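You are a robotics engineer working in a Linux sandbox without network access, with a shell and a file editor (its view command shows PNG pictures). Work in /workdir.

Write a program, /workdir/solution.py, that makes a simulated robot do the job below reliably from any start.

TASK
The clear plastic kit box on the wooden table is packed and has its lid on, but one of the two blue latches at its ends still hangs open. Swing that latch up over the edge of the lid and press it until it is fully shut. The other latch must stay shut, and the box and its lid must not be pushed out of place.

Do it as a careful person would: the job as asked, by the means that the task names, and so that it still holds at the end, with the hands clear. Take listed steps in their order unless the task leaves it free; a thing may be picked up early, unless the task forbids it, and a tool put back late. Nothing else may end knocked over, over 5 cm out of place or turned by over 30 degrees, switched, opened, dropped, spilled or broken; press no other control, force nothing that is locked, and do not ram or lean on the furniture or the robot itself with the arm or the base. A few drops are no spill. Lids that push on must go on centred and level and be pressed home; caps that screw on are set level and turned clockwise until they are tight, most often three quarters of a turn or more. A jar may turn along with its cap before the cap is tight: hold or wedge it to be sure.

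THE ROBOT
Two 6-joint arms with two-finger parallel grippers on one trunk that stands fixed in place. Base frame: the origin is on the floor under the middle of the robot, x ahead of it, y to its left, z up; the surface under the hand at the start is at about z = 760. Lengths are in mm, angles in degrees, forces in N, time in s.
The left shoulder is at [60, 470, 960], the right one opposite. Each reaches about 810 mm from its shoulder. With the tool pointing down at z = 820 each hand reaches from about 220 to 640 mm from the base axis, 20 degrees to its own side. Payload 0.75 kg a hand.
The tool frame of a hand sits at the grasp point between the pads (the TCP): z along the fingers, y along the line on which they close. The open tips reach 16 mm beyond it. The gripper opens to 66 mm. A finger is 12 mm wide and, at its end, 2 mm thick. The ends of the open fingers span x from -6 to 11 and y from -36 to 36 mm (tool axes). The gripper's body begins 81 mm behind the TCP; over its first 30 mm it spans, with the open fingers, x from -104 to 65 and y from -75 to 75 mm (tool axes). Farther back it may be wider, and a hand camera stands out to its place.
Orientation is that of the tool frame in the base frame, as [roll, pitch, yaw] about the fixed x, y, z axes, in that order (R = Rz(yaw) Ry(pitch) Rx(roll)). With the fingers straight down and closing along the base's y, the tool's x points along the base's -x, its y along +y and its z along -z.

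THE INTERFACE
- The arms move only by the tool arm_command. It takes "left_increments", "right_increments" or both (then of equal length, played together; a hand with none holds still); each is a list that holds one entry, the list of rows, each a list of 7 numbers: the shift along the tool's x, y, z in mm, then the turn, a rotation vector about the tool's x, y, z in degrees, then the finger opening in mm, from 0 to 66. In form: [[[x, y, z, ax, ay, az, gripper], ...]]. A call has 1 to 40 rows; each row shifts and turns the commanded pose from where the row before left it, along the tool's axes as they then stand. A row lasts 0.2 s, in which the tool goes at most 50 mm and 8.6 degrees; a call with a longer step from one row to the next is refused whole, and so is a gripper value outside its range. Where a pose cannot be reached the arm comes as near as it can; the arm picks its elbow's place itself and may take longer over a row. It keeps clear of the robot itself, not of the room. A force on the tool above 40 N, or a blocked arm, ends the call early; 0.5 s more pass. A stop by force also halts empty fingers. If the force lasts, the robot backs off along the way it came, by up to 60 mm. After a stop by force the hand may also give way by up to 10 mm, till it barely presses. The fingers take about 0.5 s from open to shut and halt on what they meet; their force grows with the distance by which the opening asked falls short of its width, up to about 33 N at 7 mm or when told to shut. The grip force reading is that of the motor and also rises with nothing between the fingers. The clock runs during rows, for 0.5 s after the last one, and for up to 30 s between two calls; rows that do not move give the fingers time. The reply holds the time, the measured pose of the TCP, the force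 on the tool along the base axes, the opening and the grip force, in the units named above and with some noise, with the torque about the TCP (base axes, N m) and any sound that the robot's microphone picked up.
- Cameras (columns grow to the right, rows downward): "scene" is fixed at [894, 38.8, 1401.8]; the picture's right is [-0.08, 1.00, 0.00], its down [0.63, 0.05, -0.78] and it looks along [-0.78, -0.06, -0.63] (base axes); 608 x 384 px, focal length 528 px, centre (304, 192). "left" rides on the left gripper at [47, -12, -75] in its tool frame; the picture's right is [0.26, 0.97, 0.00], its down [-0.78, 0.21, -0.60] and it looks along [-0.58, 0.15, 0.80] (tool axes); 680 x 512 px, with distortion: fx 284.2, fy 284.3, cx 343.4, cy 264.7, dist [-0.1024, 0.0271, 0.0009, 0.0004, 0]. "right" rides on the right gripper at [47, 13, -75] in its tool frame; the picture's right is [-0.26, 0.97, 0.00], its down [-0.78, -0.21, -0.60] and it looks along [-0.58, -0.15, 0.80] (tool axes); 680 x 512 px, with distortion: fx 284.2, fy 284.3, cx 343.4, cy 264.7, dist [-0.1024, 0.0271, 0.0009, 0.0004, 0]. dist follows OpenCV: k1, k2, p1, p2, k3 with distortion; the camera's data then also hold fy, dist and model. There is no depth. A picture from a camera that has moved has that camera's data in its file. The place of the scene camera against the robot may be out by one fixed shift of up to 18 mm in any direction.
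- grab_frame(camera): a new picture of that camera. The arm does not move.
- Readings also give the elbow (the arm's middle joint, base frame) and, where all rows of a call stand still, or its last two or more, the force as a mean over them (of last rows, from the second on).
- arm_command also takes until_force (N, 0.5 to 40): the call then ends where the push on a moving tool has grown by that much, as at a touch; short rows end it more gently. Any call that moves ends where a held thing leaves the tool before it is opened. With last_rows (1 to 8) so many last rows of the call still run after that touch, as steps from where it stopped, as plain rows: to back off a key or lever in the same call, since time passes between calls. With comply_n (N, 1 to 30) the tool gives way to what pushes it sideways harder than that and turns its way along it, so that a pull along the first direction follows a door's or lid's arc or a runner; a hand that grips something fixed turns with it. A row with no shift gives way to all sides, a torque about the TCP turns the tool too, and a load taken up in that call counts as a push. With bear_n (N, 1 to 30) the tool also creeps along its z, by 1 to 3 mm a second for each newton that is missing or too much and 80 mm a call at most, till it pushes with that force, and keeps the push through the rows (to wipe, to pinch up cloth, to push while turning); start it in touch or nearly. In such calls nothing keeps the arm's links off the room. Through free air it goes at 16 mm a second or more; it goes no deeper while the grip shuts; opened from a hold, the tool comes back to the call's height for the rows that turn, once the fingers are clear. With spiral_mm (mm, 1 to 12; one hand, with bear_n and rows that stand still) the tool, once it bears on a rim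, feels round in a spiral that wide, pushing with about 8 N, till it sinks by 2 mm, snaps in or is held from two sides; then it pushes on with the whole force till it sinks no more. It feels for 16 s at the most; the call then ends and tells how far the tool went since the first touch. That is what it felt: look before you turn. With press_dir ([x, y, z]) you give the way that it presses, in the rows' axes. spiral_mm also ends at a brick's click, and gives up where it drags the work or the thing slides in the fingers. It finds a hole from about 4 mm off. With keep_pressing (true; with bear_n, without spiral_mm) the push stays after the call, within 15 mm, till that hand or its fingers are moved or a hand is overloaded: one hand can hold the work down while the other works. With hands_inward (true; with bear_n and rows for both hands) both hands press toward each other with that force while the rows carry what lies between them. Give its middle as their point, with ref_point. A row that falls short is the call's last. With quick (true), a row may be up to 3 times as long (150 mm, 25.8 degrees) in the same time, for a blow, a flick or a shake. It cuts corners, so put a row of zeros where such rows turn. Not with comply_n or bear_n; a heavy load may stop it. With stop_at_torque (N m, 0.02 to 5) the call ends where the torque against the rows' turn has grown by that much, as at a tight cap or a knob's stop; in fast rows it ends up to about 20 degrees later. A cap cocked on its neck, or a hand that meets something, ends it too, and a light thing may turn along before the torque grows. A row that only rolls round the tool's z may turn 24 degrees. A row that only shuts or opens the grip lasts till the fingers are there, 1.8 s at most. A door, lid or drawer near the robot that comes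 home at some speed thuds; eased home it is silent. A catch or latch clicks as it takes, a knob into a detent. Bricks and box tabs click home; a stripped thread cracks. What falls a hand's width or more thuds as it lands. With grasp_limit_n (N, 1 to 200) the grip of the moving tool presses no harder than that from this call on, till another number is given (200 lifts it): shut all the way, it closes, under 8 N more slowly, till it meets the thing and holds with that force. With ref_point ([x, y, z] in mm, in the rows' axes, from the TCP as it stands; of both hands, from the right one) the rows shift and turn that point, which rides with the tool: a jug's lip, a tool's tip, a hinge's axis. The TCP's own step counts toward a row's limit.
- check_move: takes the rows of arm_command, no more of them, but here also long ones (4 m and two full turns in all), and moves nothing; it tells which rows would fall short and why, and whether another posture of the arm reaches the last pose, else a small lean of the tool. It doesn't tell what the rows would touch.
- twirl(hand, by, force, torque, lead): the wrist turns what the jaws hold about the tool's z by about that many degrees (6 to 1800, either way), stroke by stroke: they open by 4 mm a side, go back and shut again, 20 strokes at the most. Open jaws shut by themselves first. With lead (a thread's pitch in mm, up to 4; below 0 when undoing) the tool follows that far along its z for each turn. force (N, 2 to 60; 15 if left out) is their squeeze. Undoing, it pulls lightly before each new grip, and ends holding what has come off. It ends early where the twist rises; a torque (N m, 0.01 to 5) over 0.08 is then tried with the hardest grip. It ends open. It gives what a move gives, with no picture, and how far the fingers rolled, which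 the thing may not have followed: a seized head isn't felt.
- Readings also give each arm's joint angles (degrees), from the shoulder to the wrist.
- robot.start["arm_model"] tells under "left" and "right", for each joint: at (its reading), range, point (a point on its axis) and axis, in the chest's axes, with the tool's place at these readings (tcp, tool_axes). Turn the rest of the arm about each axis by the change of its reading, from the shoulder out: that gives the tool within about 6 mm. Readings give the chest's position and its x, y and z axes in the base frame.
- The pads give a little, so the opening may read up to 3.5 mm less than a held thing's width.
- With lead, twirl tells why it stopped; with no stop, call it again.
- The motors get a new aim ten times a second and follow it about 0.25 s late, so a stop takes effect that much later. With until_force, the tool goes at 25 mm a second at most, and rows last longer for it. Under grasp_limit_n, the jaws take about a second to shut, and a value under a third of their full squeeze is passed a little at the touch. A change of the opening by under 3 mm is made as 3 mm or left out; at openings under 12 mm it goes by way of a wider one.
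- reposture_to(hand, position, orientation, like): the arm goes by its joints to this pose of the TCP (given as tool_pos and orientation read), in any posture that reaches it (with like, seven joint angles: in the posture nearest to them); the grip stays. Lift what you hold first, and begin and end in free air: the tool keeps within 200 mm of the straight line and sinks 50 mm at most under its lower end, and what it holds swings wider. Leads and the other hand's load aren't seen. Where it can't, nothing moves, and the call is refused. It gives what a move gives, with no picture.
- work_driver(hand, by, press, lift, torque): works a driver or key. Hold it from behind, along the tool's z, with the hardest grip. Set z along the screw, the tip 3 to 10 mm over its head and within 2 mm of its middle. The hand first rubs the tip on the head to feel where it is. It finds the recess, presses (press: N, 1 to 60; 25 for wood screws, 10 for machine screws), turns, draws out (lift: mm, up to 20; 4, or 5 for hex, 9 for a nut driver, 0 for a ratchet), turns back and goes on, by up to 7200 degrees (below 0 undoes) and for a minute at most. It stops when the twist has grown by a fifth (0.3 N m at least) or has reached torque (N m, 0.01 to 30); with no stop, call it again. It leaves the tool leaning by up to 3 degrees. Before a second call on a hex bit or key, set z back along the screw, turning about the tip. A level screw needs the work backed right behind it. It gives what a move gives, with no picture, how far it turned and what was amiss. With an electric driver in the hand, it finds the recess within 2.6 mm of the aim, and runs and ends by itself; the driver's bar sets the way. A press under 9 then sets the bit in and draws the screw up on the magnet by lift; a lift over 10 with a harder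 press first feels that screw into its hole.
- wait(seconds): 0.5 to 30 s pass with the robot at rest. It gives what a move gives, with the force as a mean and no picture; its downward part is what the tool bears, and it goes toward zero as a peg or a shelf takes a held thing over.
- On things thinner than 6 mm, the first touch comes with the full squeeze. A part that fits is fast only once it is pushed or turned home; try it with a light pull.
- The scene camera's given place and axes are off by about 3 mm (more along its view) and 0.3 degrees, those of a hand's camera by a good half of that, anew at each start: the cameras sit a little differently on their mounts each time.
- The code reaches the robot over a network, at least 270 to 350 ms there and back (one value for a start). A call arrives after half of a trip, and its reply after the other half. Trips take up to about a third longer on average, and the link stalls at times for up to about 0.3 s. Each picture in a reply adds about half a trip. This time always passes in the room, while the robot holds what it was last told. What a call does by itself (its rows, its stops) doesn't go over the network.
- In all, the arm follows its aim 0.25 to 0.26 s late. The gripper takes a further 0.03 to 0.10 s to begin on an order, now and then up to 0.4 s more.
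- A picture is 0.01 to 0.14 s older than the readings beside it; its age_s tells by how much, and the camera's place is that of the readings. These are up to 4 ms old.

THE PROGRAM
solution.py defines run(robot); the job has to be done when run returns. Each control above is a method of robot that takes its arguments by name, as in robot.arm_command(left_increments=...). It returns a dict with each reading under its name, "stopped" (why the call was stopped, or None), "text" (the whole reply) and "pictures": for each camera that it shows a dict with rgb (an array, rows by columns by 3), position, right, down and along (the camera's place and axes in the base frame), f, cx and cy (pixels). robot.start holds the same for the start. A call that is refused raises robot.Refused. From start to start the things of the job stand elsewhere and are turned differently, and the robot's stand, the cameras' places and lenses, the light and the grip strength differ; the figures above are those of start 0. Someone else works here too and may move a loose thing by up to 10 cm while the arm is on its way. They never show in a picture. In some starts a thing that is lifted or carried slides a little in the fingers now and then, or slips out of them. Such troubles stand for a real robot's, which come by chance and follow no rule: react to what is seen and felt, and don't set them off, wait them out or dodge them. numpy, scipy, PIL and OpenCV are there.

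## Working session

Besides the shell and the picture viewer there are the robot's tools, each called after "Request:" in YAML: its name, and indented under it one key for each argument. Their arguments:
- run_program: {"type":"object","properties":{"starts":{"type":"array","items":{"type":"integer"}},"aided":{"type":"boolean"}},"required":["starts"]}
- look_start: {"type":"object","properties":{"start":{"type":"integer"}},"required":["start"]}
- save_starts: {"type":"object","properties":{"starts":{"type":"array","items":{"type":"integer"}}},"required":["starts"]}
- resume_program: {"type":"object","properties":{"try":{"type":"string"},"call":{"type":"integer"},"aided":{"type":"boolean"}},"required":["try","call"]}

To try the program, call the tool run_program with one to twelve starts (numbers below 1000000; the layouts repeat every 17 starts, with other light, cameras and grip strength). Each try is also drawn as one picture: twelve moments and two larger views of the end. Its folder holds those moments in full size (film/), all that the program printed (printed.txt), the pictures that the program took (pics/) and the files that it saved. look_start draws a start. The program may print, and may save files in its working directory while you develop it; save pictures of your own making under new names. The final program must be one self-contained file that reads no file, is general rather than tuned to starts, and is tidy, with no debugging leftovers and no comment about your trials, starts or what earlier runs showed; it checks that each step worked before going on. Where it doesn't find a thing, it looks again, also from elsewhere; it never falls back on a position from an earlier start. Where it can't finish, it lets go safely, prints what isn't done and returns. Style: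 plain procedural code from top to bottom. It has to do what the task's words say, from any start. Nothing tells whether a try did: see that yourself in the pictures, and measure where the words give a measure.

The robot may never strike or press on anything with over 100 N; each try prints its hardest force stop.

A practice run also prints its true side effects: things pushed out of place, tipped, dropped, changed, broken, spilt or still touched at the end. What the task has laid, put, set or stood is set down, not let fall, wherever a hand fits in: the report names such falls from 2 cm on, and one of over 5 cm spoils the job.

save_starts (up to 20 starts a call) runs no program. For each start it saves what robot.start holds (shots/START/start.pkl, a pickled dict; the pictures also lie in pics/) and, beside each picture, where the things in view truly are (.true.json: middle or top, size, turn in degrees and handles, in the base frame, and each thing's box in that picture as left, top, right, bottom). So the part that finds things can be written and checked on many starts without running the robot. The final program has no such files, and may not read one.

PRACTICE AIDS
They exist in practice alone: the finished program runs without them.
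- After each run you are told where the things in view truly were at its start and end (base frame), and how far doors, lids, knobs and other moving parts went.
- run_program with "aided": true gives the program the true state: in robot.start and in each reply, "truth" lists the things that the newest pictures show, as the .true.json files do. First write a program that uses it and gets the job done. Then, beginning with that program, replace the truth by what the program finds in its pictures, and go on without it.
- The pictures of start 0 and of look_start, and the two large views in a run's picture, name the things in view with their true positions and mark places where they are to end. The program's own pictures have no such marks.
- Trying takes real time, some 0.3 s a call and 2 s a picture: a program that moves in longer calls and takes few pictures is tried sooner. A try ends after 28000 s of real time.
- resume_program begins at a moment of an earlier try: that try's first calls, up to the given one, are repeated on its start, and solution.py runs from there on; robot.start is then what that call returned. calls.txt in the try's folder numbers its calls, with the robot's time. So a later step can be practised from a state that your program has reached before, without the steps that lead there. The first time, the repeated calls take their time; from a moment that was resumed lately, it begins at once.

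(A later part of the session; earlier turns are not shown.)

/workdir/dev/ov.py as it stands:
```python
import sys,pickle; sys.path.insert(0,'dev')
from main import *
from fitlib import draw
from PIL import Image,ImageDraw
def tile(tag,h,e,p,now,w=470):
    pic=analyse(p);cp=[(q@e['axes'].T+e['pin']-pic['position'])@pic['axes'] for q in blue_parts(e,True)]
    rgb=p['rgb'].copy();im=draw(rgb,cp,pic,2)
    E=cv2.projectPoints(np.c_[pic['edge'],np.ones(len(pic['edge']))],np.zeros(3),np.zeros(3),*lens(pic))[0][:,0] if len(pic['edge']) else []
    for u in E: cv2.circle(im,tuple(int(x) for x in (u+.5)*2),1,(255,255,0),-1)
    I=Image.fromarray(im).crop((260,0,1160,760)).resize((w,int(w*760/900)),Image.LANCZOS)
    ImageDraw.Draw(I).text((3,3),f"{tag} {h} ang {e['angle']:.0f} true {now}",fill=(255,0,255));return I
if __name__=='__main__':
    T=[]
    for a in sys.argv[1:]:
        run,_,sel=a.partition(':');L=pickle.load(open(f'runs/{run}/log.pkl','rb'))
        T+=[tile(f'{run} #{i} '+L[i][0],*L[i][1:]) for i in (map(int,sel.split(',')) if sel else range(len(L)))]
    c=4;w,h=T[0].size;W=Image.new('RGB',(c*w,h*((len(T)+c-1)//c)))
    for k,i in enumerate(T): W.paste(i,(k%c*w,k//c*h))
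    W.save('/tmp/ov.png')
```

Request:
run_program:
  starts: [0,3,9,12]
  aided: true

```text
start 0: the program ran to its end; ended at 95 s after 57 calls; force stops 0; side effects: none; picture: runs/009_start0/film.png
truly, at the start (base frame, mm): table box left latch middle [520.0, -27.0, 879.0], turned to 148.0 degrees (shut 0.0, open 150.0); table box carry handle middle [507.0, -200.0, 927.0], turned to -0.0 degrees (shut 0.0, open 92.0); box lid middle [520.0, -200.0, 916.0], turned -90.0 degrees; storage box middle [520.0, -200.0, 840.0], turned -90.0 degrees; hand weight middle [520.0, -200.0, 798.0], turned -90.0 degrees; table box right latch middle [520.0, -370.0, 918.0], turned to -0.0 degrees (shut 0.0, open 150.0)
truly, at the end (base frame, mm): table box left latch middle [523.0, -30.0, 918.0], turned to -0.0 degrees (shut 0.0, open 150.0); table box right latch middle [520.0, -370.0, 918.0], turned to -0.0 degrees (shut 0.0, open 150.0); table box carry handle middle [508.0, -199.0, 927.0], turned to -0.0 degrees (shut 0.0, open 92.0); box lid middle [522.0, -200.0, 916.0], turned -91.0 degrees; storage box middle [522.0, -200.0, 840.0], turned -91.0 degrees; hand weight middle [522.0, -200.0, 798.0], turned -91.0 degrees
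truly, parts that move: table box left latch turns from 0 (shut) to 150 (open) degrees: 148 at the start, -0 to 148.1 on the way, -0 at the end; table box carry handle turns from 0 (shut) to 92 (open) degrees: -0 at the start, -0 to -0 on the way, -0 at the end; table box right latch turns from 0 (shut) to 150 (open) degrees: -0 at the start, -0 to -0 on the way, -0 at the end
 60.7 L look    tip [-3.  18.6 12.3] pin [522.3 -30.5 898. ] [ 0.9 -2.   1.8] ang 35 ov 0.94 0.63 | true 33.4 [520.0, -33.0, 898.0] F [  8.  -4. -10.]
 62.6 R push3   tip [ -1.6 -24.9 -41.5] pin [ 516.8 -369.8  897.3] [-0.3 -4.   1.6] ang -2  | true -0.0 [520.0, -365.0, 898.0] F [-5. -1. -3.]
 64.1 L push4   tip [-3.7 16.5 15.7] pin [522.3 -30.5 898. ] [ 0.9 -2.   1.8] ang 35  | true 25.4 [520.0, -33.0, 898.0] F [-8.  6. -2.]
 65.3 R push3   tip [ -1.6 -25.  -41.3] pin [ 516.8 -369.8  897.3] [-0.3 -4.   1.6] ang -2  | true -0.0 [520.0, -365.0, 898.0] F [-4. -2. -2.]
 66.5 L push6   tip [-4.3 15.4 16.2] pin [522.3 -30.5 898. ] [ 0.9 -2.   1.8] ang 35  | true 22.8 [520.0, -33.0, 898.0] F [-8. 10. -2.]
 67.7 R push4   tip [ -1.2 -25.1 -41.2] pin [ 516.8 -369.8  897.3] [-0.3 -4.   1.6] ang -2  | true -0.0 [520.0, -365.0, 898.0] F [-1. -3. -4.]
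 68.9 L push8   tip [-4.2 14.  17.4] pin [522.3 -30.5 898. ] [ 0.9 -2.   1.8] ang 35  | true 18.7 [520.0, -33.0, 898.0] F [-16.  17.   1.]
   >> ['heard: click']
 70.1 R push6   tip [ -1.3 -25.2 -41.1] pin [ 516.8 -369.8  897.3] [-0.3 -4.   1.6] ang -2  | true -0.0 [520.0, -365.0, 898.0] F [ 5. -6. -4.]
 71.4 L push10  tip [-4.8  6.8 22.4] pin [522.3 -30.5 898. ] [ 0.9 -2.   1.8] ang 35  | true -0.0 [523.0, -34.0, 898.0] F [-23.  24.   3.]
 72.6 L push5   tip [-4.6  6.9 22.5] pin [522.3 -30.5 898. ] [ 0.9 -2.   1.8] ang 35  | true -0.0 [523.0, -34.0, 898.0] F [-13.  12.   0.]
 73.8 R push5   tip [ -1.5 -24.6 -41. ] pin [ 516.8 -369.8  897.3] [-0.3 -4.   1.6] ang -2  | true -0.0 [520.0, -366.0, 898.0] F [ 5. -6. -3.]
 75.1 L push2   tip [-4.5  7.  22.5] pin [522.3 -30.5 898. ] [ 0.9 -2.   1.8] ang 35  | true -0.0 [523.0, -34.0, 898.0] F [-10.   8.   0.]
 76.3 R push2   tip [ -1.5 -24.6 -40.7] pin [ 516.8 -369.8  897.3] [-0.3 -4.   1.6] ang -2  | true -0.0 [520.0, -366.0, 898.0] F [-10.  -0.  -1.]
 77.5 L push0   tip [-4.4  7.1 22.5] pin [522.3 -30.5 898. ] [ 0.9 -2.   1.8] ang 35  | true -0.0 [523.0, -34.0, 898.0] F [-2.  2. -1.]
 78.7 R push0   tip [ -1.7 -24.4 -40.2] pin [ 516.8 -369.8  897.3] [-0.3 -4.   1.6] ang -2  | true -0.0 [520.0, -366.0, 898.0] F [ 7. -3. -4.]
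 90.1 R survey  tip [17.4 75.9 94.1] pin [ 517.1 -368.7  900.8] [-1.1 -3.5  2.5] ang -1 ov 0.94 0.91 | true -0.0 [520.0, -366.0, 898.0] F [16. -5. -0.]
 94.3 L survey  tip [-19.   74.7  89. ] pin [523.7 -36.4 906.8] [-0.9 -2.6 -1.2] ang 1 ov 0.94 0.88 | true -0.0 [523.0, -34.0, 898.0] F [-24.  17.  -8.]
Done: both latches are shut and the hands are clear.

start 3: the program ran to its end; ended at 101 s after 60 calls; force stops 0; side effects: none; picture: runs/009_start3/film.png
truly, at the start (base frame, mm): table box left latch middle [470.0, -27.0, 879.0], turned to 148.0 degrees (shut 0.0, open 150.0); table box carry handle middle [457.0, -200.0, 927.0], turned to -0.0 degrees (shut 0.0, open 92.0); box lid middle [470.0, -200.0, 916.0], turned -90.0 degrees; storage box middle [470.0, -200.0, 840.0], turned -90.0 degrees; table box right latch middle [470.0, -370.0, 918.0], turned to -0.0 degrees (shut 0.0, open 150.0); hand weight middle [470.0, -200.0, 798.0], turned -90.0 degrees
truly, at the end (base frame, mm): table box left latch middle [468.0, -29.0, 918.0], turned to -0.0 degrees (shut 0.0, open 150.0); table box right latch middle [470.0, -368.0, 918.0], turned to -0.0 degrees (shut 0.0, open 150.0); table box carry handle middle [456.0, -198.0, 927.0], turned to -0.0 degrees (shut 0.0, open 92.0); box lid middle [469.0, -198.0, 916.0], turned -90.0 degrees; storage box middle [469.0, -199.0, 840.0], turned -90.0 degrees; hand weight middle [469.0, -198.0, 798.0], turned -90.0 degrees
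truly, parts that move: table box left latch turns from 0 (shut) to 150 (open) degrees: 148 at the start, -0 to 148.1 on the way, -0 at the end; table box carry handle turns from 0 (shut) to 92 (open) degrees: -0 at the start, -0 to -0 on the way, -0 at the end; table box right latch turns from 0 (shut) to 150 (open) degrees: -0 at the start, -0 to -0 on the way, -0 at the end
. -6. -2.]
 66.9 L push10  tip [-0.8 15.7  7.8] pin [474.3 -36.1 899.7] [-1.1 -0.5  1.1] ang 22  | true 21.1 [469.0, -33.0, 898.0] F [-0.  8. -8.]
 68.2 R push8   tip [ -0.6 -19.  -43.1] pin [ 482.4 -375.9  911.6] [ 3.1 -1.7 -2.2] ang -2  | true -0.0 [470.0, -365.0, 898.0] F [  6. -11.  -5.]
 69.5 L push12  tip [-1.1 15.6  8. ] pin [474.3 -36.1 899.7] [-1.1 -0.5  1.1] ang 22  | true 20.3 [469.0, -33.0, 898.0] F [  5.   7. -10.]
 70.7 R push10  tip [ -0.5 -19.  -43.1] pin [ 482.4 -375.9  911.6] [ 3.1 -1.7 -2.2] ang -2  | true -0.0 [470.0, -365.0, 898.0] F [  2. -11.  -3.]
 72.0 L push14  tip [-1.5 15.4  8.1] pin [474.3 -36.1 899.7] [-1.1 -0.5  1.1] ang 22  | true 19.7 [469.0, -33.0, 898.0] F [ 0. 13. -9.]
 73.3 R push12  tip [ -0.6 -19.  -43. ] pin [ 482.4 -375.9  911.6] [ 3.1 -1.7 -2.2] ang -2  | true -0.0 [470.0, -365.0, 898.0] F [ -6. -10.  -2.]
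 74.6 L push16  tip [-1.7 15.1  8.4] pin [474.3 -36.1 899.7] [-1.1 -0.5  1.1] ang 22  | true 18.5 [469.0, -33.0, 898.0] F [-4. 19. -6.]
 75.9 R push14  tip [ -0.5 -19.  -43.1] pin [ 482.4 -375.9  911.6] [ 3.1 -1.7 -2.2] ang -2  | true -0.0 [470.0, -365.0, 898.0] F [ -1. -14.  -3.]
   >> ['heard: click']
 77.2 L push18  tip [-3.  12.4 10.7] pin [474.3 -36.1 899.7] [-1.1 -0.5  1.1] ang 22  | true -0.0 [468.0, -33.0, 898.0] F [-8. 20. -5.]
 78.4 L push9   tip [-3.1 12.4 10.7] pin [474.3 -36.1 899.7] [-1.1 -0.5  1.1] ang 22  | true -0.0 [468.0, -33.0, 898.0] F [-12.  17.   1.]
 79.7 R push9   tip [ -0.4 -19.4 -43.1] pin [ 482.4 -375.9  911.6] [ 3.1 -1.7 -2.2] ang -2  | true -0.0 [470.0, -365.0, 898.0] F [-3. -8. -2.]
 81.0 L push4   tip [-3.1 12.4 10.5] pin [474.3 -36.1 899.7] [-1.1 -0.5  1.1] ang 22  | true -0.0 [468.0, -33.0, 898.0] F [ 5.  3. -4.]
 82.2 R push4   tip [ -0.4 -19.4 -43.2] pin [ 482.4 -375.9  911.6] [ 3.1 -1.7 -2.2] ang -2  | true -0.0 [470.0, -365.0, 898.0] F [ 5. -7. -4.]
 83.6 L push0   tip [-3.  12.6 10.5] pin [474.3 -36.1 899.7] [-1.1 -0.5  1.1] ang 22  | true -0.0 [468.0, -33.0, 898.0] F [-0.  0. -2.]
 84.9 R push0   tip [ -0.4 -19.4 -43.2] pin [ 482.4 -375.9  911.6] [ 3.1 -1.7 -2.2] ang -2  | true -0.0 [470.0, -365.0, 898.0] F [-1. -1. -2.]
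 96.3 R survey  tip [10.6 85.4 95.6] pin [ 477.7 -364.   913.9] [ 3.2 -1.8 -0.7] ang -1 ov 0.93 0.92 | true -0.0 [470.0, -365.0, 898.0] F [ 5. -2. -4.]
100.6 L survey  tip [-10.4  72.4  93.6] pin [470.5 -35.9 900.5] [-0.5 -1.2  0.7] ang -1 ov 0.94 0.86 | true -0.0 [468.0, -33.0, 898.0] F [-19.  15.  -6.]
Done: both latches are shut and the hands are clear.

start 9: the program ran to its end; ended at 273 s after 160 calls; force stops 0; side effects: none; picture: runs/009_start9/film.png
truly, at the start (base frame, mm): table box left latch middle [470.0, 23.0, 879.0], turned to 148.0 degrees (shut 0.0, open 150.0); table box carry handle middle [457.0, -150.0, 927.0], turned to -0.0 degrees (shut 0.0, open 92.0); box lid middle [470.0, -150.0, 916.0], turned -90.0 degrees; storage box middle [470.0, -150.0, 840.0], turned -90.0 degrees; hand weight middle [470.0, -150.0, 798.0], turned -90.0 degrees; table box right latch middle [470.0, -320.0, 918.0], turned to -0.0 degrees (shut 0.0, open 150.0)
truly, at the end (base frame, mm): table box left latch middle [470.0, 26.0, 879.0], turned to 148.3 degrees (shut 0.0, open 150.0); table box right latch middle [472.0, -317.0, 918.0], turned to -0.0 degrees (shut 0.0, open 150.0); table box carry handle middle [458.0, -147.0, 927.0], turned to -0.0 degrees (shut 0.0, open 92.0); box lid middle [471.0, -147.0, 916.0], turned -90.0 degrees; storage box middle [471.0, -147.0, 840.0], turned -90.0 degrees; hand weight middle [471.0, -147.0, 798.0], turned -90.0 degrees
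truly, parts that move: table box left latch turns from 0 (shut) to 150 (open) degrees: 148 at the start, 148 to 148.3 on the way, 148.3 at the end; table box carry handle turns from 0 (shut) to 92 (open) degrees: -0 at the start, -0 to -0 on the way, -0 at the end; table box right latch turns from 0 (shut) to 150 (open) degrees: -0 at the start, -0 to -0 on the way, -0 at the end
, 17.0, 898.0] F [-18.  11.  -5.]
117.2 R look    tip [ 1.2 67.6 42.8] pin [ 473.6 -323.2  900.9] [ 0.2  1.9 -2.8] ang -3 ov 0.96 0.83 | true -0.0 [470.0, -315.0, 898.0] F [-1.  1.  4.]
145.9 R brace   tip [  1.4 -23.1 -49.5] pin [ 473.6 -323.2  900.9] [ 0.2  1.9 -2.8] ang -3  | true -0.0 [470.0, -315.0, 898.0] F [-0. -7.  2.]
149.2 L look    tip [ 9.  68.4 49.8] pin [474.1   6.9 911. ] [-4.3 -0.3 -0.8] ang 127 ov 0.48 0.15 | true 148.2 [470.0, 17.0, 898.0] F [-12.   5.   6.]
Trouble: the latch is not where the left hand expects it
163.4 R survey  tip [12.6 78.3 90.5] pin [ 475.  -318.1  904.4] [ 0.6  0.7 -3.5] ang -3 ov 0.95 0.95 | true -0.0 [471.0, -315.0, 898.0] F [ 1. -2. -8.]
167.7 L survey  tip [ 2.3 66.3 88.5] pin [474.7   7.7 910.8] [-4.3 -0.3 -0.7] ang 127 ov 0.93 0.91 | true 148.2 [470.0, 17.0, 898.0] F [-17.  11.  -4.]
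171.3 R look    tip [ 2.4 64.5 40.1] pin [ 473.9 -322.7  900.9] [ 0.2  1.9 -2.7] ang -3 ov 0.96 0.83 | true -0.0 [471.0, -315.0, 898.0] F [ 2. -0.  5.]
196.9 R brace   tip [  0.4 -22.6 -44.7] pin [ 473.9 -322.7  900.9] [ 0.2  1.9 -2.7] ang -3  | true -0.0 [471.0, -315.0, 898.0] F [ 3. -6. -9.]
200.3 L look    tip [10.2 69.1 50.6] pin [474.7   7.7 910.8] [-4.3 -0.3 -0.7] ang 127 ov 0.50 0.15 | true 148.2 [470.0, 18.0, 898.0] F [-12.   6.   6.]
Trouble: the latch is not where the left hand expects it
215.0 R survey  tip [12.4 78.1 90.5] pin [ 475.4 -317.7  904.4] [ 0.6  0.7 -3.4] ang -3 ov 0.94 0.94 | true -0.0 [471.0, -314.0, 898.0] F [ 2. -2. -7.]
219.4 L survey  tip [ 4.2 67.5 87.1] pin [474.4   8.1 911.1] [-4.3 -0.5 -0.5] ang 128 ov 0.93 0.91 | true 148.3 [470.0, 18.0, 898.0] F [-16.  10.  -5.]
223.1 R look    tip [ 2.5 66.  41.5] pin [ 474.6 -322.   900.8] [ 0.2  2.  -2.6] ang -3 ov 0.96 0.83 | true -0.0 [471.0, -314.0, 898.0] F [2. 0. 4.]
250.2 R brace   tip [ -0.  -22.6 -44.3] pin [ 474.6 -322.   900.8] [ 0.2  2.  -2.6] ang -3  | true -0.0 [471.0, -314.0, 898.0] F [ 7. -7. -8.]
253.5 L look    tip [ 9.1 68.1 49.7] pin [474.4   8.1 911.1] [-4.3 -0.5 -0.5] ang 128 ov 0.48 0.15 | true 148.3 [470.0, 18.0, 898.0] F [-13.   4.   6.]
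Trouble: the latch is not where the left hand expects it
267.9 R survey  tip [13.  79.2 90.2] pin [ 475.8 -317.   904.4] [ 0.6  0.6 -3.4] ang -3 ov 0.94 0.94 | true -0.0 [472.0, -313.0, 898.0] F [ 1. -1. -7.]
272.3 L survey  tip [ 4.3 67.1 87.3] pin [474.6   9.  911.2] [-4.3 -0.5 -0.5] ang 127 ov 0.93 0.90 | true 148.3 [470.0, 19.0, 898.0] F [-16.  11.  -6.]
Not done: the latch was not seen to be shut.

start 12: the program ran to its end; ended at 161 s after 92 calls; force stops 0; side effects: none; picture: runs/009_start12/film.png
truly, at the start (base frame, mm): table box left latch middle [470.0, -27.0, 879.0], turned to 148.0 degrees (shut 0.0, open 150.0); table box carry handle middle [457.0, -200.0, 927.0], turned to -0.0 degrees (shut 0.0, open 92.0); box lid middle [470.0, -200.0, 916.0], turned -90.0 degrees; storage box middle [470.0, -200.0, 840.0], turned -90.0 degrees; hand weight middle [470.0, -200.0, 798.0], turned -90.0 degrees; table box right latch middle [470.0, -370.0, 918.0], turned to -0.0 degrees (shut 0.0, open 150.0)
truly, at the end (base frame, mm): table box left latch middle [470.0, -29.0, 918.0], turned to -0.0 degrees (shut 0.0, open 150.0); table box right latch middle [470.0, -369.0, 918.0], turned to -0.0 degrees (shut 0.0, open 150.0); table box carry handle middle [457.0, -199.0, 927.0], turned to -0.0 degrees (shut 0.0, open 92.0); box lid middle [470.0, -199.0, 916.0], turned -90.0 degrees; storage box middle [470.0, -199.0, 840.0], turned -90.0 degrees; hand weight middle [470.0, -199.0, 798.0], turned -90.0 degrees
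truly, parts that move: table box left latch turns from 0 (shut) to 150 (open) degrees: 148 at the start, -0 to 148.1 on the way, -0 at the end; table box carry handle turns from 0 (shut) to 92 (open) degrees: -0 at the start, -0 to -0 on the way, -0 at the end; table box right latch turns from 0 (shut) to 150 (open) degrees: -0 at the start, -0 to -0 on the way, -0 at the end
, 898.0] F [-1. -3. -3.]
126.1 L push6   tip [-0.5 14.1 13.7] pin [475.9 -29.  903.1] [ 0.4  0.3 -0. ] ang 25  | true 22.5 [470.0, -33.0, 898.0] F [ 9.  1. -7.]
127.5 R push4   tip [ -0.3 -14.8 -43.4] pin [ 479.1 -371.3  907. ] [ 2.4 -0.4 -3.5] ang -1  | true -0.0 [471.0, -365.0, 898.0] F [ 6. -4. -4.]
128.8 L push8   tip [-0.8 13.6 14.1] pin [475.9 -29.  903.1] [ 0.4  0.3 -0. ] ang 25  | true 21.3 [470.0, -33.0, 898.0] F [-0.  8. -4.]
130.3 R push6   tip [ -0.2 -14.8 -43.4] pin [ 479.1 -371.3  907. ] [ 2.4 -0.4 -3.5] ang -1  | true -0.0 [471.0, -365.0, 898.0] F [ 5. -8. -5.]
131.6 L push10  tip [-0.9 13.1 14.4] pin [475.9 -29.  903.1] [ 0.4  0.3 -0. ] ang 25  | true 19.3 [470.0, -33.0, 898.0] F [-10.  15.  -2.]
132.9 R push8   tip [ -0.1 -14.8 -43.3] pin [ 479.1 -371.3  907. ] [ 2.4 -0.4 -3.5] ang -1  | true -0.0 [471.0, -365.0, 898.0] F [ 1. -6. -4.]
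134.2 L push12  tip [-1.1 12.4 15. ] pin [475.9 -29.  903.1] [ 0.4  0.3 -0. ] ang 25  | true 17.2 [470.0, -33.0, 898.0] F [-1. 14. -4.]
   >> ['heard: click']
135.5 R push10  tip [ -0.  -15.2 -43.3] pin [ 479.1 -371.3  907. ] [ 2.4 -0.4 -3.5] ang -1  | true -0.0 [470.0, -364.0, 898.0] F [  6. -11.  -2.]
136.9 L push14  tip [-4.   6.9 16.1] pin [475.9 -29.  903.1] [ 0.4  0.3 -0. ] ang 25  | true -0.0 [470.0, -33.0, 898.0] F [-16.  25.  -2.]
138.2 L push7   tip [-3.8  7.  16. ] pin [475.9 -29.  903.1] [ 0.4  0.3 -0. ] ang 25  | true -0.0 [470.0, -33.0, 898.0] F [ 1.  7. -3.]
139.5 R push7   tip [ -0.2 -14.4 -43.4] pin [ 479.1 -371.3  907. ] [ 2.4 -0.4 -3.5] ang -1  | true -0.0 [470.0, -365.0, 898.0] F [ 1. -7. -2.]
140.8 L push4   tip [-3.7  7.1 16.1] pin [475.9 -29.  903.1] [ 0.4  0.3 -0. ] ang 25  | true -0.0 [470.0, -33.0, 898.0] F [ 5.  1. -2.]
142.1 R push4   tip [ -0.1 -14.4 -43.4] pin [ 479.1 -371.3  907. ] [ 2.4 -0.4 -3.5] ang -1  | true -0.0 [470.0, -365.0, 898.0] F [-0. -2. -3.]
143.4 L push0   tip [-3.7  7.2 16.2] pin [475.9 -29.  903.1] [ 0.4  0.3 -0. ] ang 25  | true -0.0 [470.0, -33.0, 898.0] F [ 5. -4. -1.]
144.7 R push0   tip [ -0.1 -14.3 -43.4] pin [ 479.1 -371.3  907. ] [ 2.4 -0.4 -3.5] ang -1  | true -0.0 [470.0, -365.0, 898.0] F [ 0.  1. -3.]
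156.2 R survey  tip [11.2 84.  97.4] pin [ 476.9 -362.2  910. ] [ 2.7 -1.3 -2.8] ang 0 ov 0.93 0.85 | true -0.0 [470.0, -365.0, 898.0] F [ 6. -3. -4.]
160.7 L survey  tip [-8.5 71.2 97.8] pin [468.3 -29.  898.9] [ 0.5  0.9 -0. ] ang 1 ov 0.95 0.90 | true -0.0 [470.0, -33.0, 898.0] F [-19.  14.  -6.]
Done: both latches are shut and the hands are clear.
```

```bash
cd /workdir && for s in 0 3 9 12; do echo == $s; grep -v push runs/009_start$s/printed.txt | head -20| cut -c1-180; done; python3 dev/ov.py 009_start9:1,3 009_start3:1,3,4,5,6 009_start12:1,3,4,5,6
```

```text
== 0
  5.2 R survey  tip [-5.3 68.7 92.2] pin [ 518.3 -369.6  898.7] [-0.7 -3.4  3. ] ang -1 ov 0.95 0.93 | true -0.0 [520.0, -366.0, 898.0] F [-19.   6.  -5.]
  8.9 L survey  tip [ 5.6 71.7 88. ] pin [520.6 -35.6 907.5] [-0.9 -2.2 -0.9] ang 154 ov 0.95 0.89 | true 148.0 [520.0, -34.0, 898.0] F [-29.  18. -10.]
 12.2 R look    tip [-1.9 67.  38.5] pin [ 516.8 -369.8  897.3] [-0.3 -4.   1.6] ang -2 ov 0.96 0.80 | true -0.0 [520.0, -366.0, 898.0] F [3. 0. 4.]
 40.2 R brace   tip [ -0.9 -24.5 -43.6] pin [ 516.8 -369.8  897.3] [-0.3 -4.   1.6] ang -2  | true -0.0 [520.0, -366.0, 898.0] F [ 12.  -8. -10.]
 43.2 L look    tip [ 7.7 68.1 60.2] pin [524.8 -31.6 897.6] [ 0.9 -1.9  1.8] ang 153 ov 0.97 0.47 | true 148.0 [520.0, -34.0, 898.0] F [-20.   8.   6.]
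 46.1 L look    tip [  5.5  40.7 -37.8] pin [520.6 -27.7 896.4] [ 1.  -2.2  1.8] ang 153 ov 0.76 0.20 | true 148.1 [520.0, -34.0, 898.0] F [-13.   7.   6.]
 49.8 L look    tip [  1.2  -5.7 -41.6] pin [519.6 -27.9 897.1] [ 0.9 -2.1  1.8] ang 153 ov 0.84 0.25 | true 148.1 [520.0, -34.0, 898.0] F [-19.  12.   9.]
 60.7 L look    tip [-3.  18.6 12.3] pin [522.3 -30.5 898. ] [ 0.9 -2.   1.8] ang 35 ov 0.94 0.63 | true 33.4 [520.0, -33.0, 898.0] F [  8.  -4. -10.]
   >> ['heard: click']
 90.1 R survey  tip [17.4 75.9 94.1] pin [ 517.1 -368.7  900.8] [-1.1 -3.5  2.5] ang -1 ov 0.94 0.91 | true -0.0 [520.0, -366.0, 898.0] F [16. -5. -0.]
 94.3 L survey  tip [-19.   74.7  89. ] pin [523.7 -36.4 906.8] [-0.9 -2.6 -1.2] ang 1 ov 0.94 0.88 | true -0.0 [523.0, -34.0, 898.0] F [-24.  17.  -8.]
Done: both latches are shut and the hands are clear.
== 3
  4.5 R survey  tip [24.5 61.2 86.7] pin [ 477.  -364.5  911.6] [ 3.6 -1.2 -1. ] ang -1 ov 0.94 0.91 | true -0.0 [470.0, -366.0, 898.0] F [-14.   4.  -3.]
  8.3 L survey  tip [-21.4  82.7  94.7] pin [472.4 -39.3 899.6] [-0.6 -0.7  0.3] ang 146 ov 0.95 0.88 | true 148.0 [470.0, -34.0, 898.0] F [-18.  14.  -3.]
 11.9 R look    tip [ 4.  57.6 38.4] pin [ 482.4 -375.9  911.6] [ 3.1 -1.7 -2.2] ang -2 ov 0.96 0.82 | true -0.0 [470.0, -366.0, 898.0] F [-11.   5.   2.]
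 35.0 R brace   tip [ -0.7 -18.  -44.4] pin [ 482.4 -375.9  911.6] [ 3.1 -1.7 -2.2] ang -2  | true -0.0 [470.0, -366.0, 898.0] F [11. -8. -9.]
 38.2 L look    tip [ 7.6 73.8 55. ] pin [475.3 -44.1 897.2] [-1.1 -0.3  1.1] ang 146 ov 0.93 0.68 | true 148.0 [470.0, -34.0, 898.0] F [-15.   8.   7.]
 41.0 L look    tip [  0.2  37.7 -42.3] pin [474.5 -37.6 899.9] [-1.1 -0.4  1.2] ang 146 ov 0.88 0.23 | true 148.1 [470.0, -34.0, 898.0] F [-14.   9.   9.]
 44.6 L look    tip [  1.3  -5.4 -41. ] pin [473.8 -37.6 900.2] [-1.1 -0.5  1.3] ang 145 ov 0.93 0.26 | true 148.1 [470.0, -33.0, 898.0] F [-16.  14.   9.]
 55.6 L look    tip [ 0.1 15.8  6.8] pin [474.3 -36.1 899.7] [-1.1 -0.5  1.1] ang 22 ov 0.95 0.46 | true 23.9 [470.0, -33.0, 898.0] F [ 15.  -8. -14.]
   >> ['heard: click']
 96.3 R survey  tip [10.6 85.4 95.6] pin [ 477.7 -364.   913.9] [ 3.2 -1.8 -0.7] ang -1 ov 0.93 0.92 | true -0.0 [470.0, -365.0, 898.0] F [ 5. -2. -4.]
100.6 L survey  tip [-10.4  72.4  93.6] pin [470.5 -35.9 900.5] [-0.5 -1.2  0.7] ang -1 ov 0.94 0.86 | true -0.0 [468.0, -33.0, 898.0] F [-19.  15.  -6.]
Done: both latches are shut and the hands are clear.
== 9
  5.1 R survey  tip [14.2 79.3 88.3] pin [ 474.  -320.6  903.9] [ 0.4  0.9 -3.6] ang -3 ov 0.94 0.92 | true -0.0 [470.0, -316.0, 898.0] F [-15.   3.  -4.]
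  9.2 L survey  tip [-20.6  61.5  92.3] pin [474.5   5.1 909.6] [-4.2 -0.4 -0.3] ang 120 ov 0.92 0.88 | true 148.0 [470.0, 16.0, 898.0] F [-15.  10.  -2.]
 12.7 R look    tip [ 4.5 63.6 39.8] pin [ 473.1 -324.8  901.2] [-0.1  2.3 -2.8] ang -3 ov 0.96 0.85 | true -0.0 [470.0, -316.0, 898.0] F [3. 1. 5.]
 38.3 R brace   tip [  0.1 -23.  -42.6] pin [ 473.1 -324.8  901.2] [-0.1  2.3 -2.8] ang -3  | true -0.0 [470.0, -316.0, 898.0] F [12. -6. -9.]
 41.6 L look    tip [ 9.6 69.8 52. ] pin [474.5   5.1 909.6] [-4.2 -0.4 -0.3] ang 120 ov 0.50 0.16 | true 148.0 [470.0, 16.0, 898.0] F [-8.  2.  6.]
Trouble: the latch is not where the left hand expects it
 56.0 R survey  tip [16.3 79.2 90.9] pin [ 474.  -319.8  904.2] [ 0.6  0.7 -3.6] ang -3 ov 0.95 0.94 | true -0.0 [470.0, -316.0, 898.0] F [ 1. -2. -6.]
 60.4 L survey  tip [ 3.1 62.4 81.9] pin [474.3  11.8 915. ] [-3.9 -0.6 -0.8] ang 153 ov 0.95 0.89 | true 148.1 [470.0, 16.0, 898.0] F [-17.  12.  -5.]
 64.1 R look    tip [ 1.8 68.6 40.5] pin [ 473.3 -324.   900.9] [ 0.1  2.1 -2.7] ang -3 ov 0.96 0.84 | true -0.0 [470.0, -316.0, 898.0] F [2. 0. 4.]
 91.9 R brace   tip [ -0.8 -22.8 -43.3] pin [ 473.3 -324.   900.9] [ 0.1  2.1 -2.7] ang -3  | true -0.0 [470.0, -316.0, 898.0] F [ 7. -6. -8.]
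 95.2 L look    tip [ 9.1 68.5 49. ] pin [474.3  11.8 915. ] [-3.9 -0.6 -0.8] ang 153 ov 0.46 0.16 | true 148.1 [470.0, 16.0, 898.0] F [-11.   4.   5.]
Trouble: the latch is not where the left hand expects it
109.3 R survey  tip [14.2 78.1 89.2] pin [ 474.4 -319.4  904.4] [ 0.6  0.8 -3.6] ang -3 ov 0.94 0.95 | true -0.0 [470.0, -315.0, 898.0] F [ 2. -2. -8.]
113.6 L survey  tip [ 4.2 67.3 88. ] pin [474.1   6.9 911. ] [-4.3 -0.3 -0.8] ang 127 ov 0.92 0.89 | true 148.1 [470.0, 17.0, 898.0] F [-18.  11.  -5.]
117.2 R look    tip [ 1.2 67.6 42.8] pin [ 473.6 -323.2  900.9] [ 0.2  1.9 -2.8] ang -3 ov 0.96 0.83 | true -0.0 [470.0, -315.0, 898.0] F [-1.  1.  4.]
145.9 R brace   tip [  1.4 -23.1 -49.5] pin [ 473.6 -323.2  900.9] [ 0.2  1.9 -2.8] ang -3  | true -0.0 [470.0, -315.0, 898.0] F [-0. -7.  2.]
149.2 L look    tip [ 9.  68.4 49.8] pin [474.1   6.9 911. ] [-4.3 -0.3 -0.8] ang 127 ov 0.48 0.15 | true 148.2 [470.0, 17.0, 898.0] F [-12.   5.   6.]
Trouble: the latch is not where the left hand expects it
163.4 R survey  tip [12.6 78.3 90.5] pin [ 475.  -318.1  904.4] [ 0.6  0.7 -3.5] ang -3 ov 0.95 0.95 | true -0.0 [471.0, -315.0, 898.0] F [ 1. -2. -8.]
167.7 L survey  tip [ 2.3 66.3 88.5] pin [474.7   7.7 910.8] [-4.3 -0.3 -0.7] ang 127 ov 0.93 0.91 | true 148.2 [470.0, 17.0, 898.0] F [-17.  11.  -4.]
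== 12
  5.8 R survey  tip [ 7.4 73.5 87.1] pin [ 475.7 -363.1  908.5] [ 2.9 -1.  -2.6] ang -0 ov 0.94 0.86 | true -0.0 [470.0, -366.0, 898.0] F [-12.   5.  -3.]
  9.6 L survey  tip [-5.3 68.5 97.4] pin [468.  -34.2 895.3] [0.1 1.  0.1] ang 128 ov 0.92 0.93 | true 148.0 [470.0, -34.0, 898.0] F [-18.  14.  -4.]
 13.3 R look    tip [ 4.8 57.9 39.7] pin [ 478.7 -372.7  906.8] [ 2.1 -0.3 -3.5] ang -1 ov 0.96 0.79 | true -0.0 [470.0, -366.0, 898.0] F [2. 0. 4.]
 35.7 R brace   tip [ -1.  -15.1 -43.6] pin [ 478.7 -372.7  906.8] [ 2.1 -0.3 -3.5] ang -1  | true -0.0 [470.0, -366.0, 898.0] F [ 12.  -8. -10.]
 38.8 L look    tip [ 2.4 79.8 48.9] pin [475.7 -45.7 899.1] [-0.4  1.   0. ] ang 128 ov 0.94 0.33 | true 148.0 [470.0, -34.0, 898.0] F [-14.   6.   6.]
 41.6 L look    tip [ -2.8  42.7 -43.3] pin [478.  -44.5 906.4] [-0.4  0.9  0.1] ang 128 ov 0.80 0.22 | true 148.1 [470.0, -34.0, 898.0] F [-13.   9.  10.]
 50.8 L look    tip [  0.5  -4.  -37.4] pin [478.3 -44.7 904.7] [-0.4  1.   0.1] ang 128 ov 0.90 0.16 | true 148.1 [471.0, -34.0, 898.0] F [ 9. -2. -9.]
 60.4 L look    tip [ -0.8  17.  -10.1] pin [478.3 -44.7 904.7] [-0.4  1.   0.1] ang 25 ov 0.52 0.73 | true 70.0 [471.0, -34.0, 898.0] F [  6.  -0. -23.]
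Trouble: the latch is not where the left hand expects it
 74.6 R survey  tip [ 5.6 78.  83.6] pin [ 475.4 -364.7  912.7] [ 1.8 -1.1 -2.8] ang 3 ov 0.92 0.88 | true -0.0 [470.0, -366.0, 898.0] F [ 1. -3. -6.]
 79.0 L survey  tip [-6.9 62.7 95.7] pin [468.5 -30.6 898.7] [ 0.5  1.1 -0.1] ang 59 ov 0.96 0.89 | true 58.9 [470.0, -34.0, 898.0] F [-20.  16.  -6.]
 82.8 R look    tip [ 3.8 62.  45.6] pin [ 479.1 -371.3  907. ] [ 2.4 -0.4 -3.5] ang -1 ov 0.96 0.79 | true -0.0 [470.0, -366.0, 898.0] F [2. 0. 4.]
104.2 R brace   tip [ -0.  -13.8 -44.2] pin [ 479.1 -371.3  907. ] [ 2.4 -0.4 -3.5] ang -1  | true -0.0 [470.0, -366.0, 898.0] F [ 9. -9. -9.]
107.3 L look    tip [ 4.8 61.8 40.3] pin [474.5 -23.9 909.1] [ 0.4  0.4 -0.1] ang 63 ov 0.95 0.58 | true 59.0 [470.0, -33.0, 898.0] F [-15.   6.   5.]
111.4 L look    tip [-1.9 50.3 -5.4] pin [476.5 -29.6 906.2] [ 0.3  0.2 -0.1] ang 64 ov 0.92 0.35 | true 59.1 [470.0, -33.0, 898.0] F [-14.   8.   8.]
114.9 L look    tip [-0.2 15.  -7.7] pin [476.5 -30.1 904.7] [0.4 0.1 0. ] ang 63 ov 0.95 0.26 | true 59.2 [470.0, -33.0, 898.0] F [-14.  12.   7.]
120.1 L look    tip [-0.4 14.4 12.4] pin [475.9 -29.  903.1] [ 0.4  0.3 -0. ] ang 25 ov 0.96 0.40 | true 24.7 [470.0, -33.0, 898.0] F [ 11.  -6. -12.]
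   >> ['heard: click']
156.2 R survey  tip [11.2 84.  97.4] pin [ 476.9 -362.2  910. ] [ 2.7 -1.3 -2.8] ang 0 ov 0.93 0.85 | true -0.0 [470.0, -365.0, 898.0] F [ 6. -3. -4.]
160.7 L survey  tip [-8.5 71.2 97.8] pin [468.3 -29.  898.9] [ 0.5  0.9 -0. ] ang 1 ov 0.95 0.90 | true -0.0 [470.0, -33.0, 898.0] F [-19.  14.  -6.]
```

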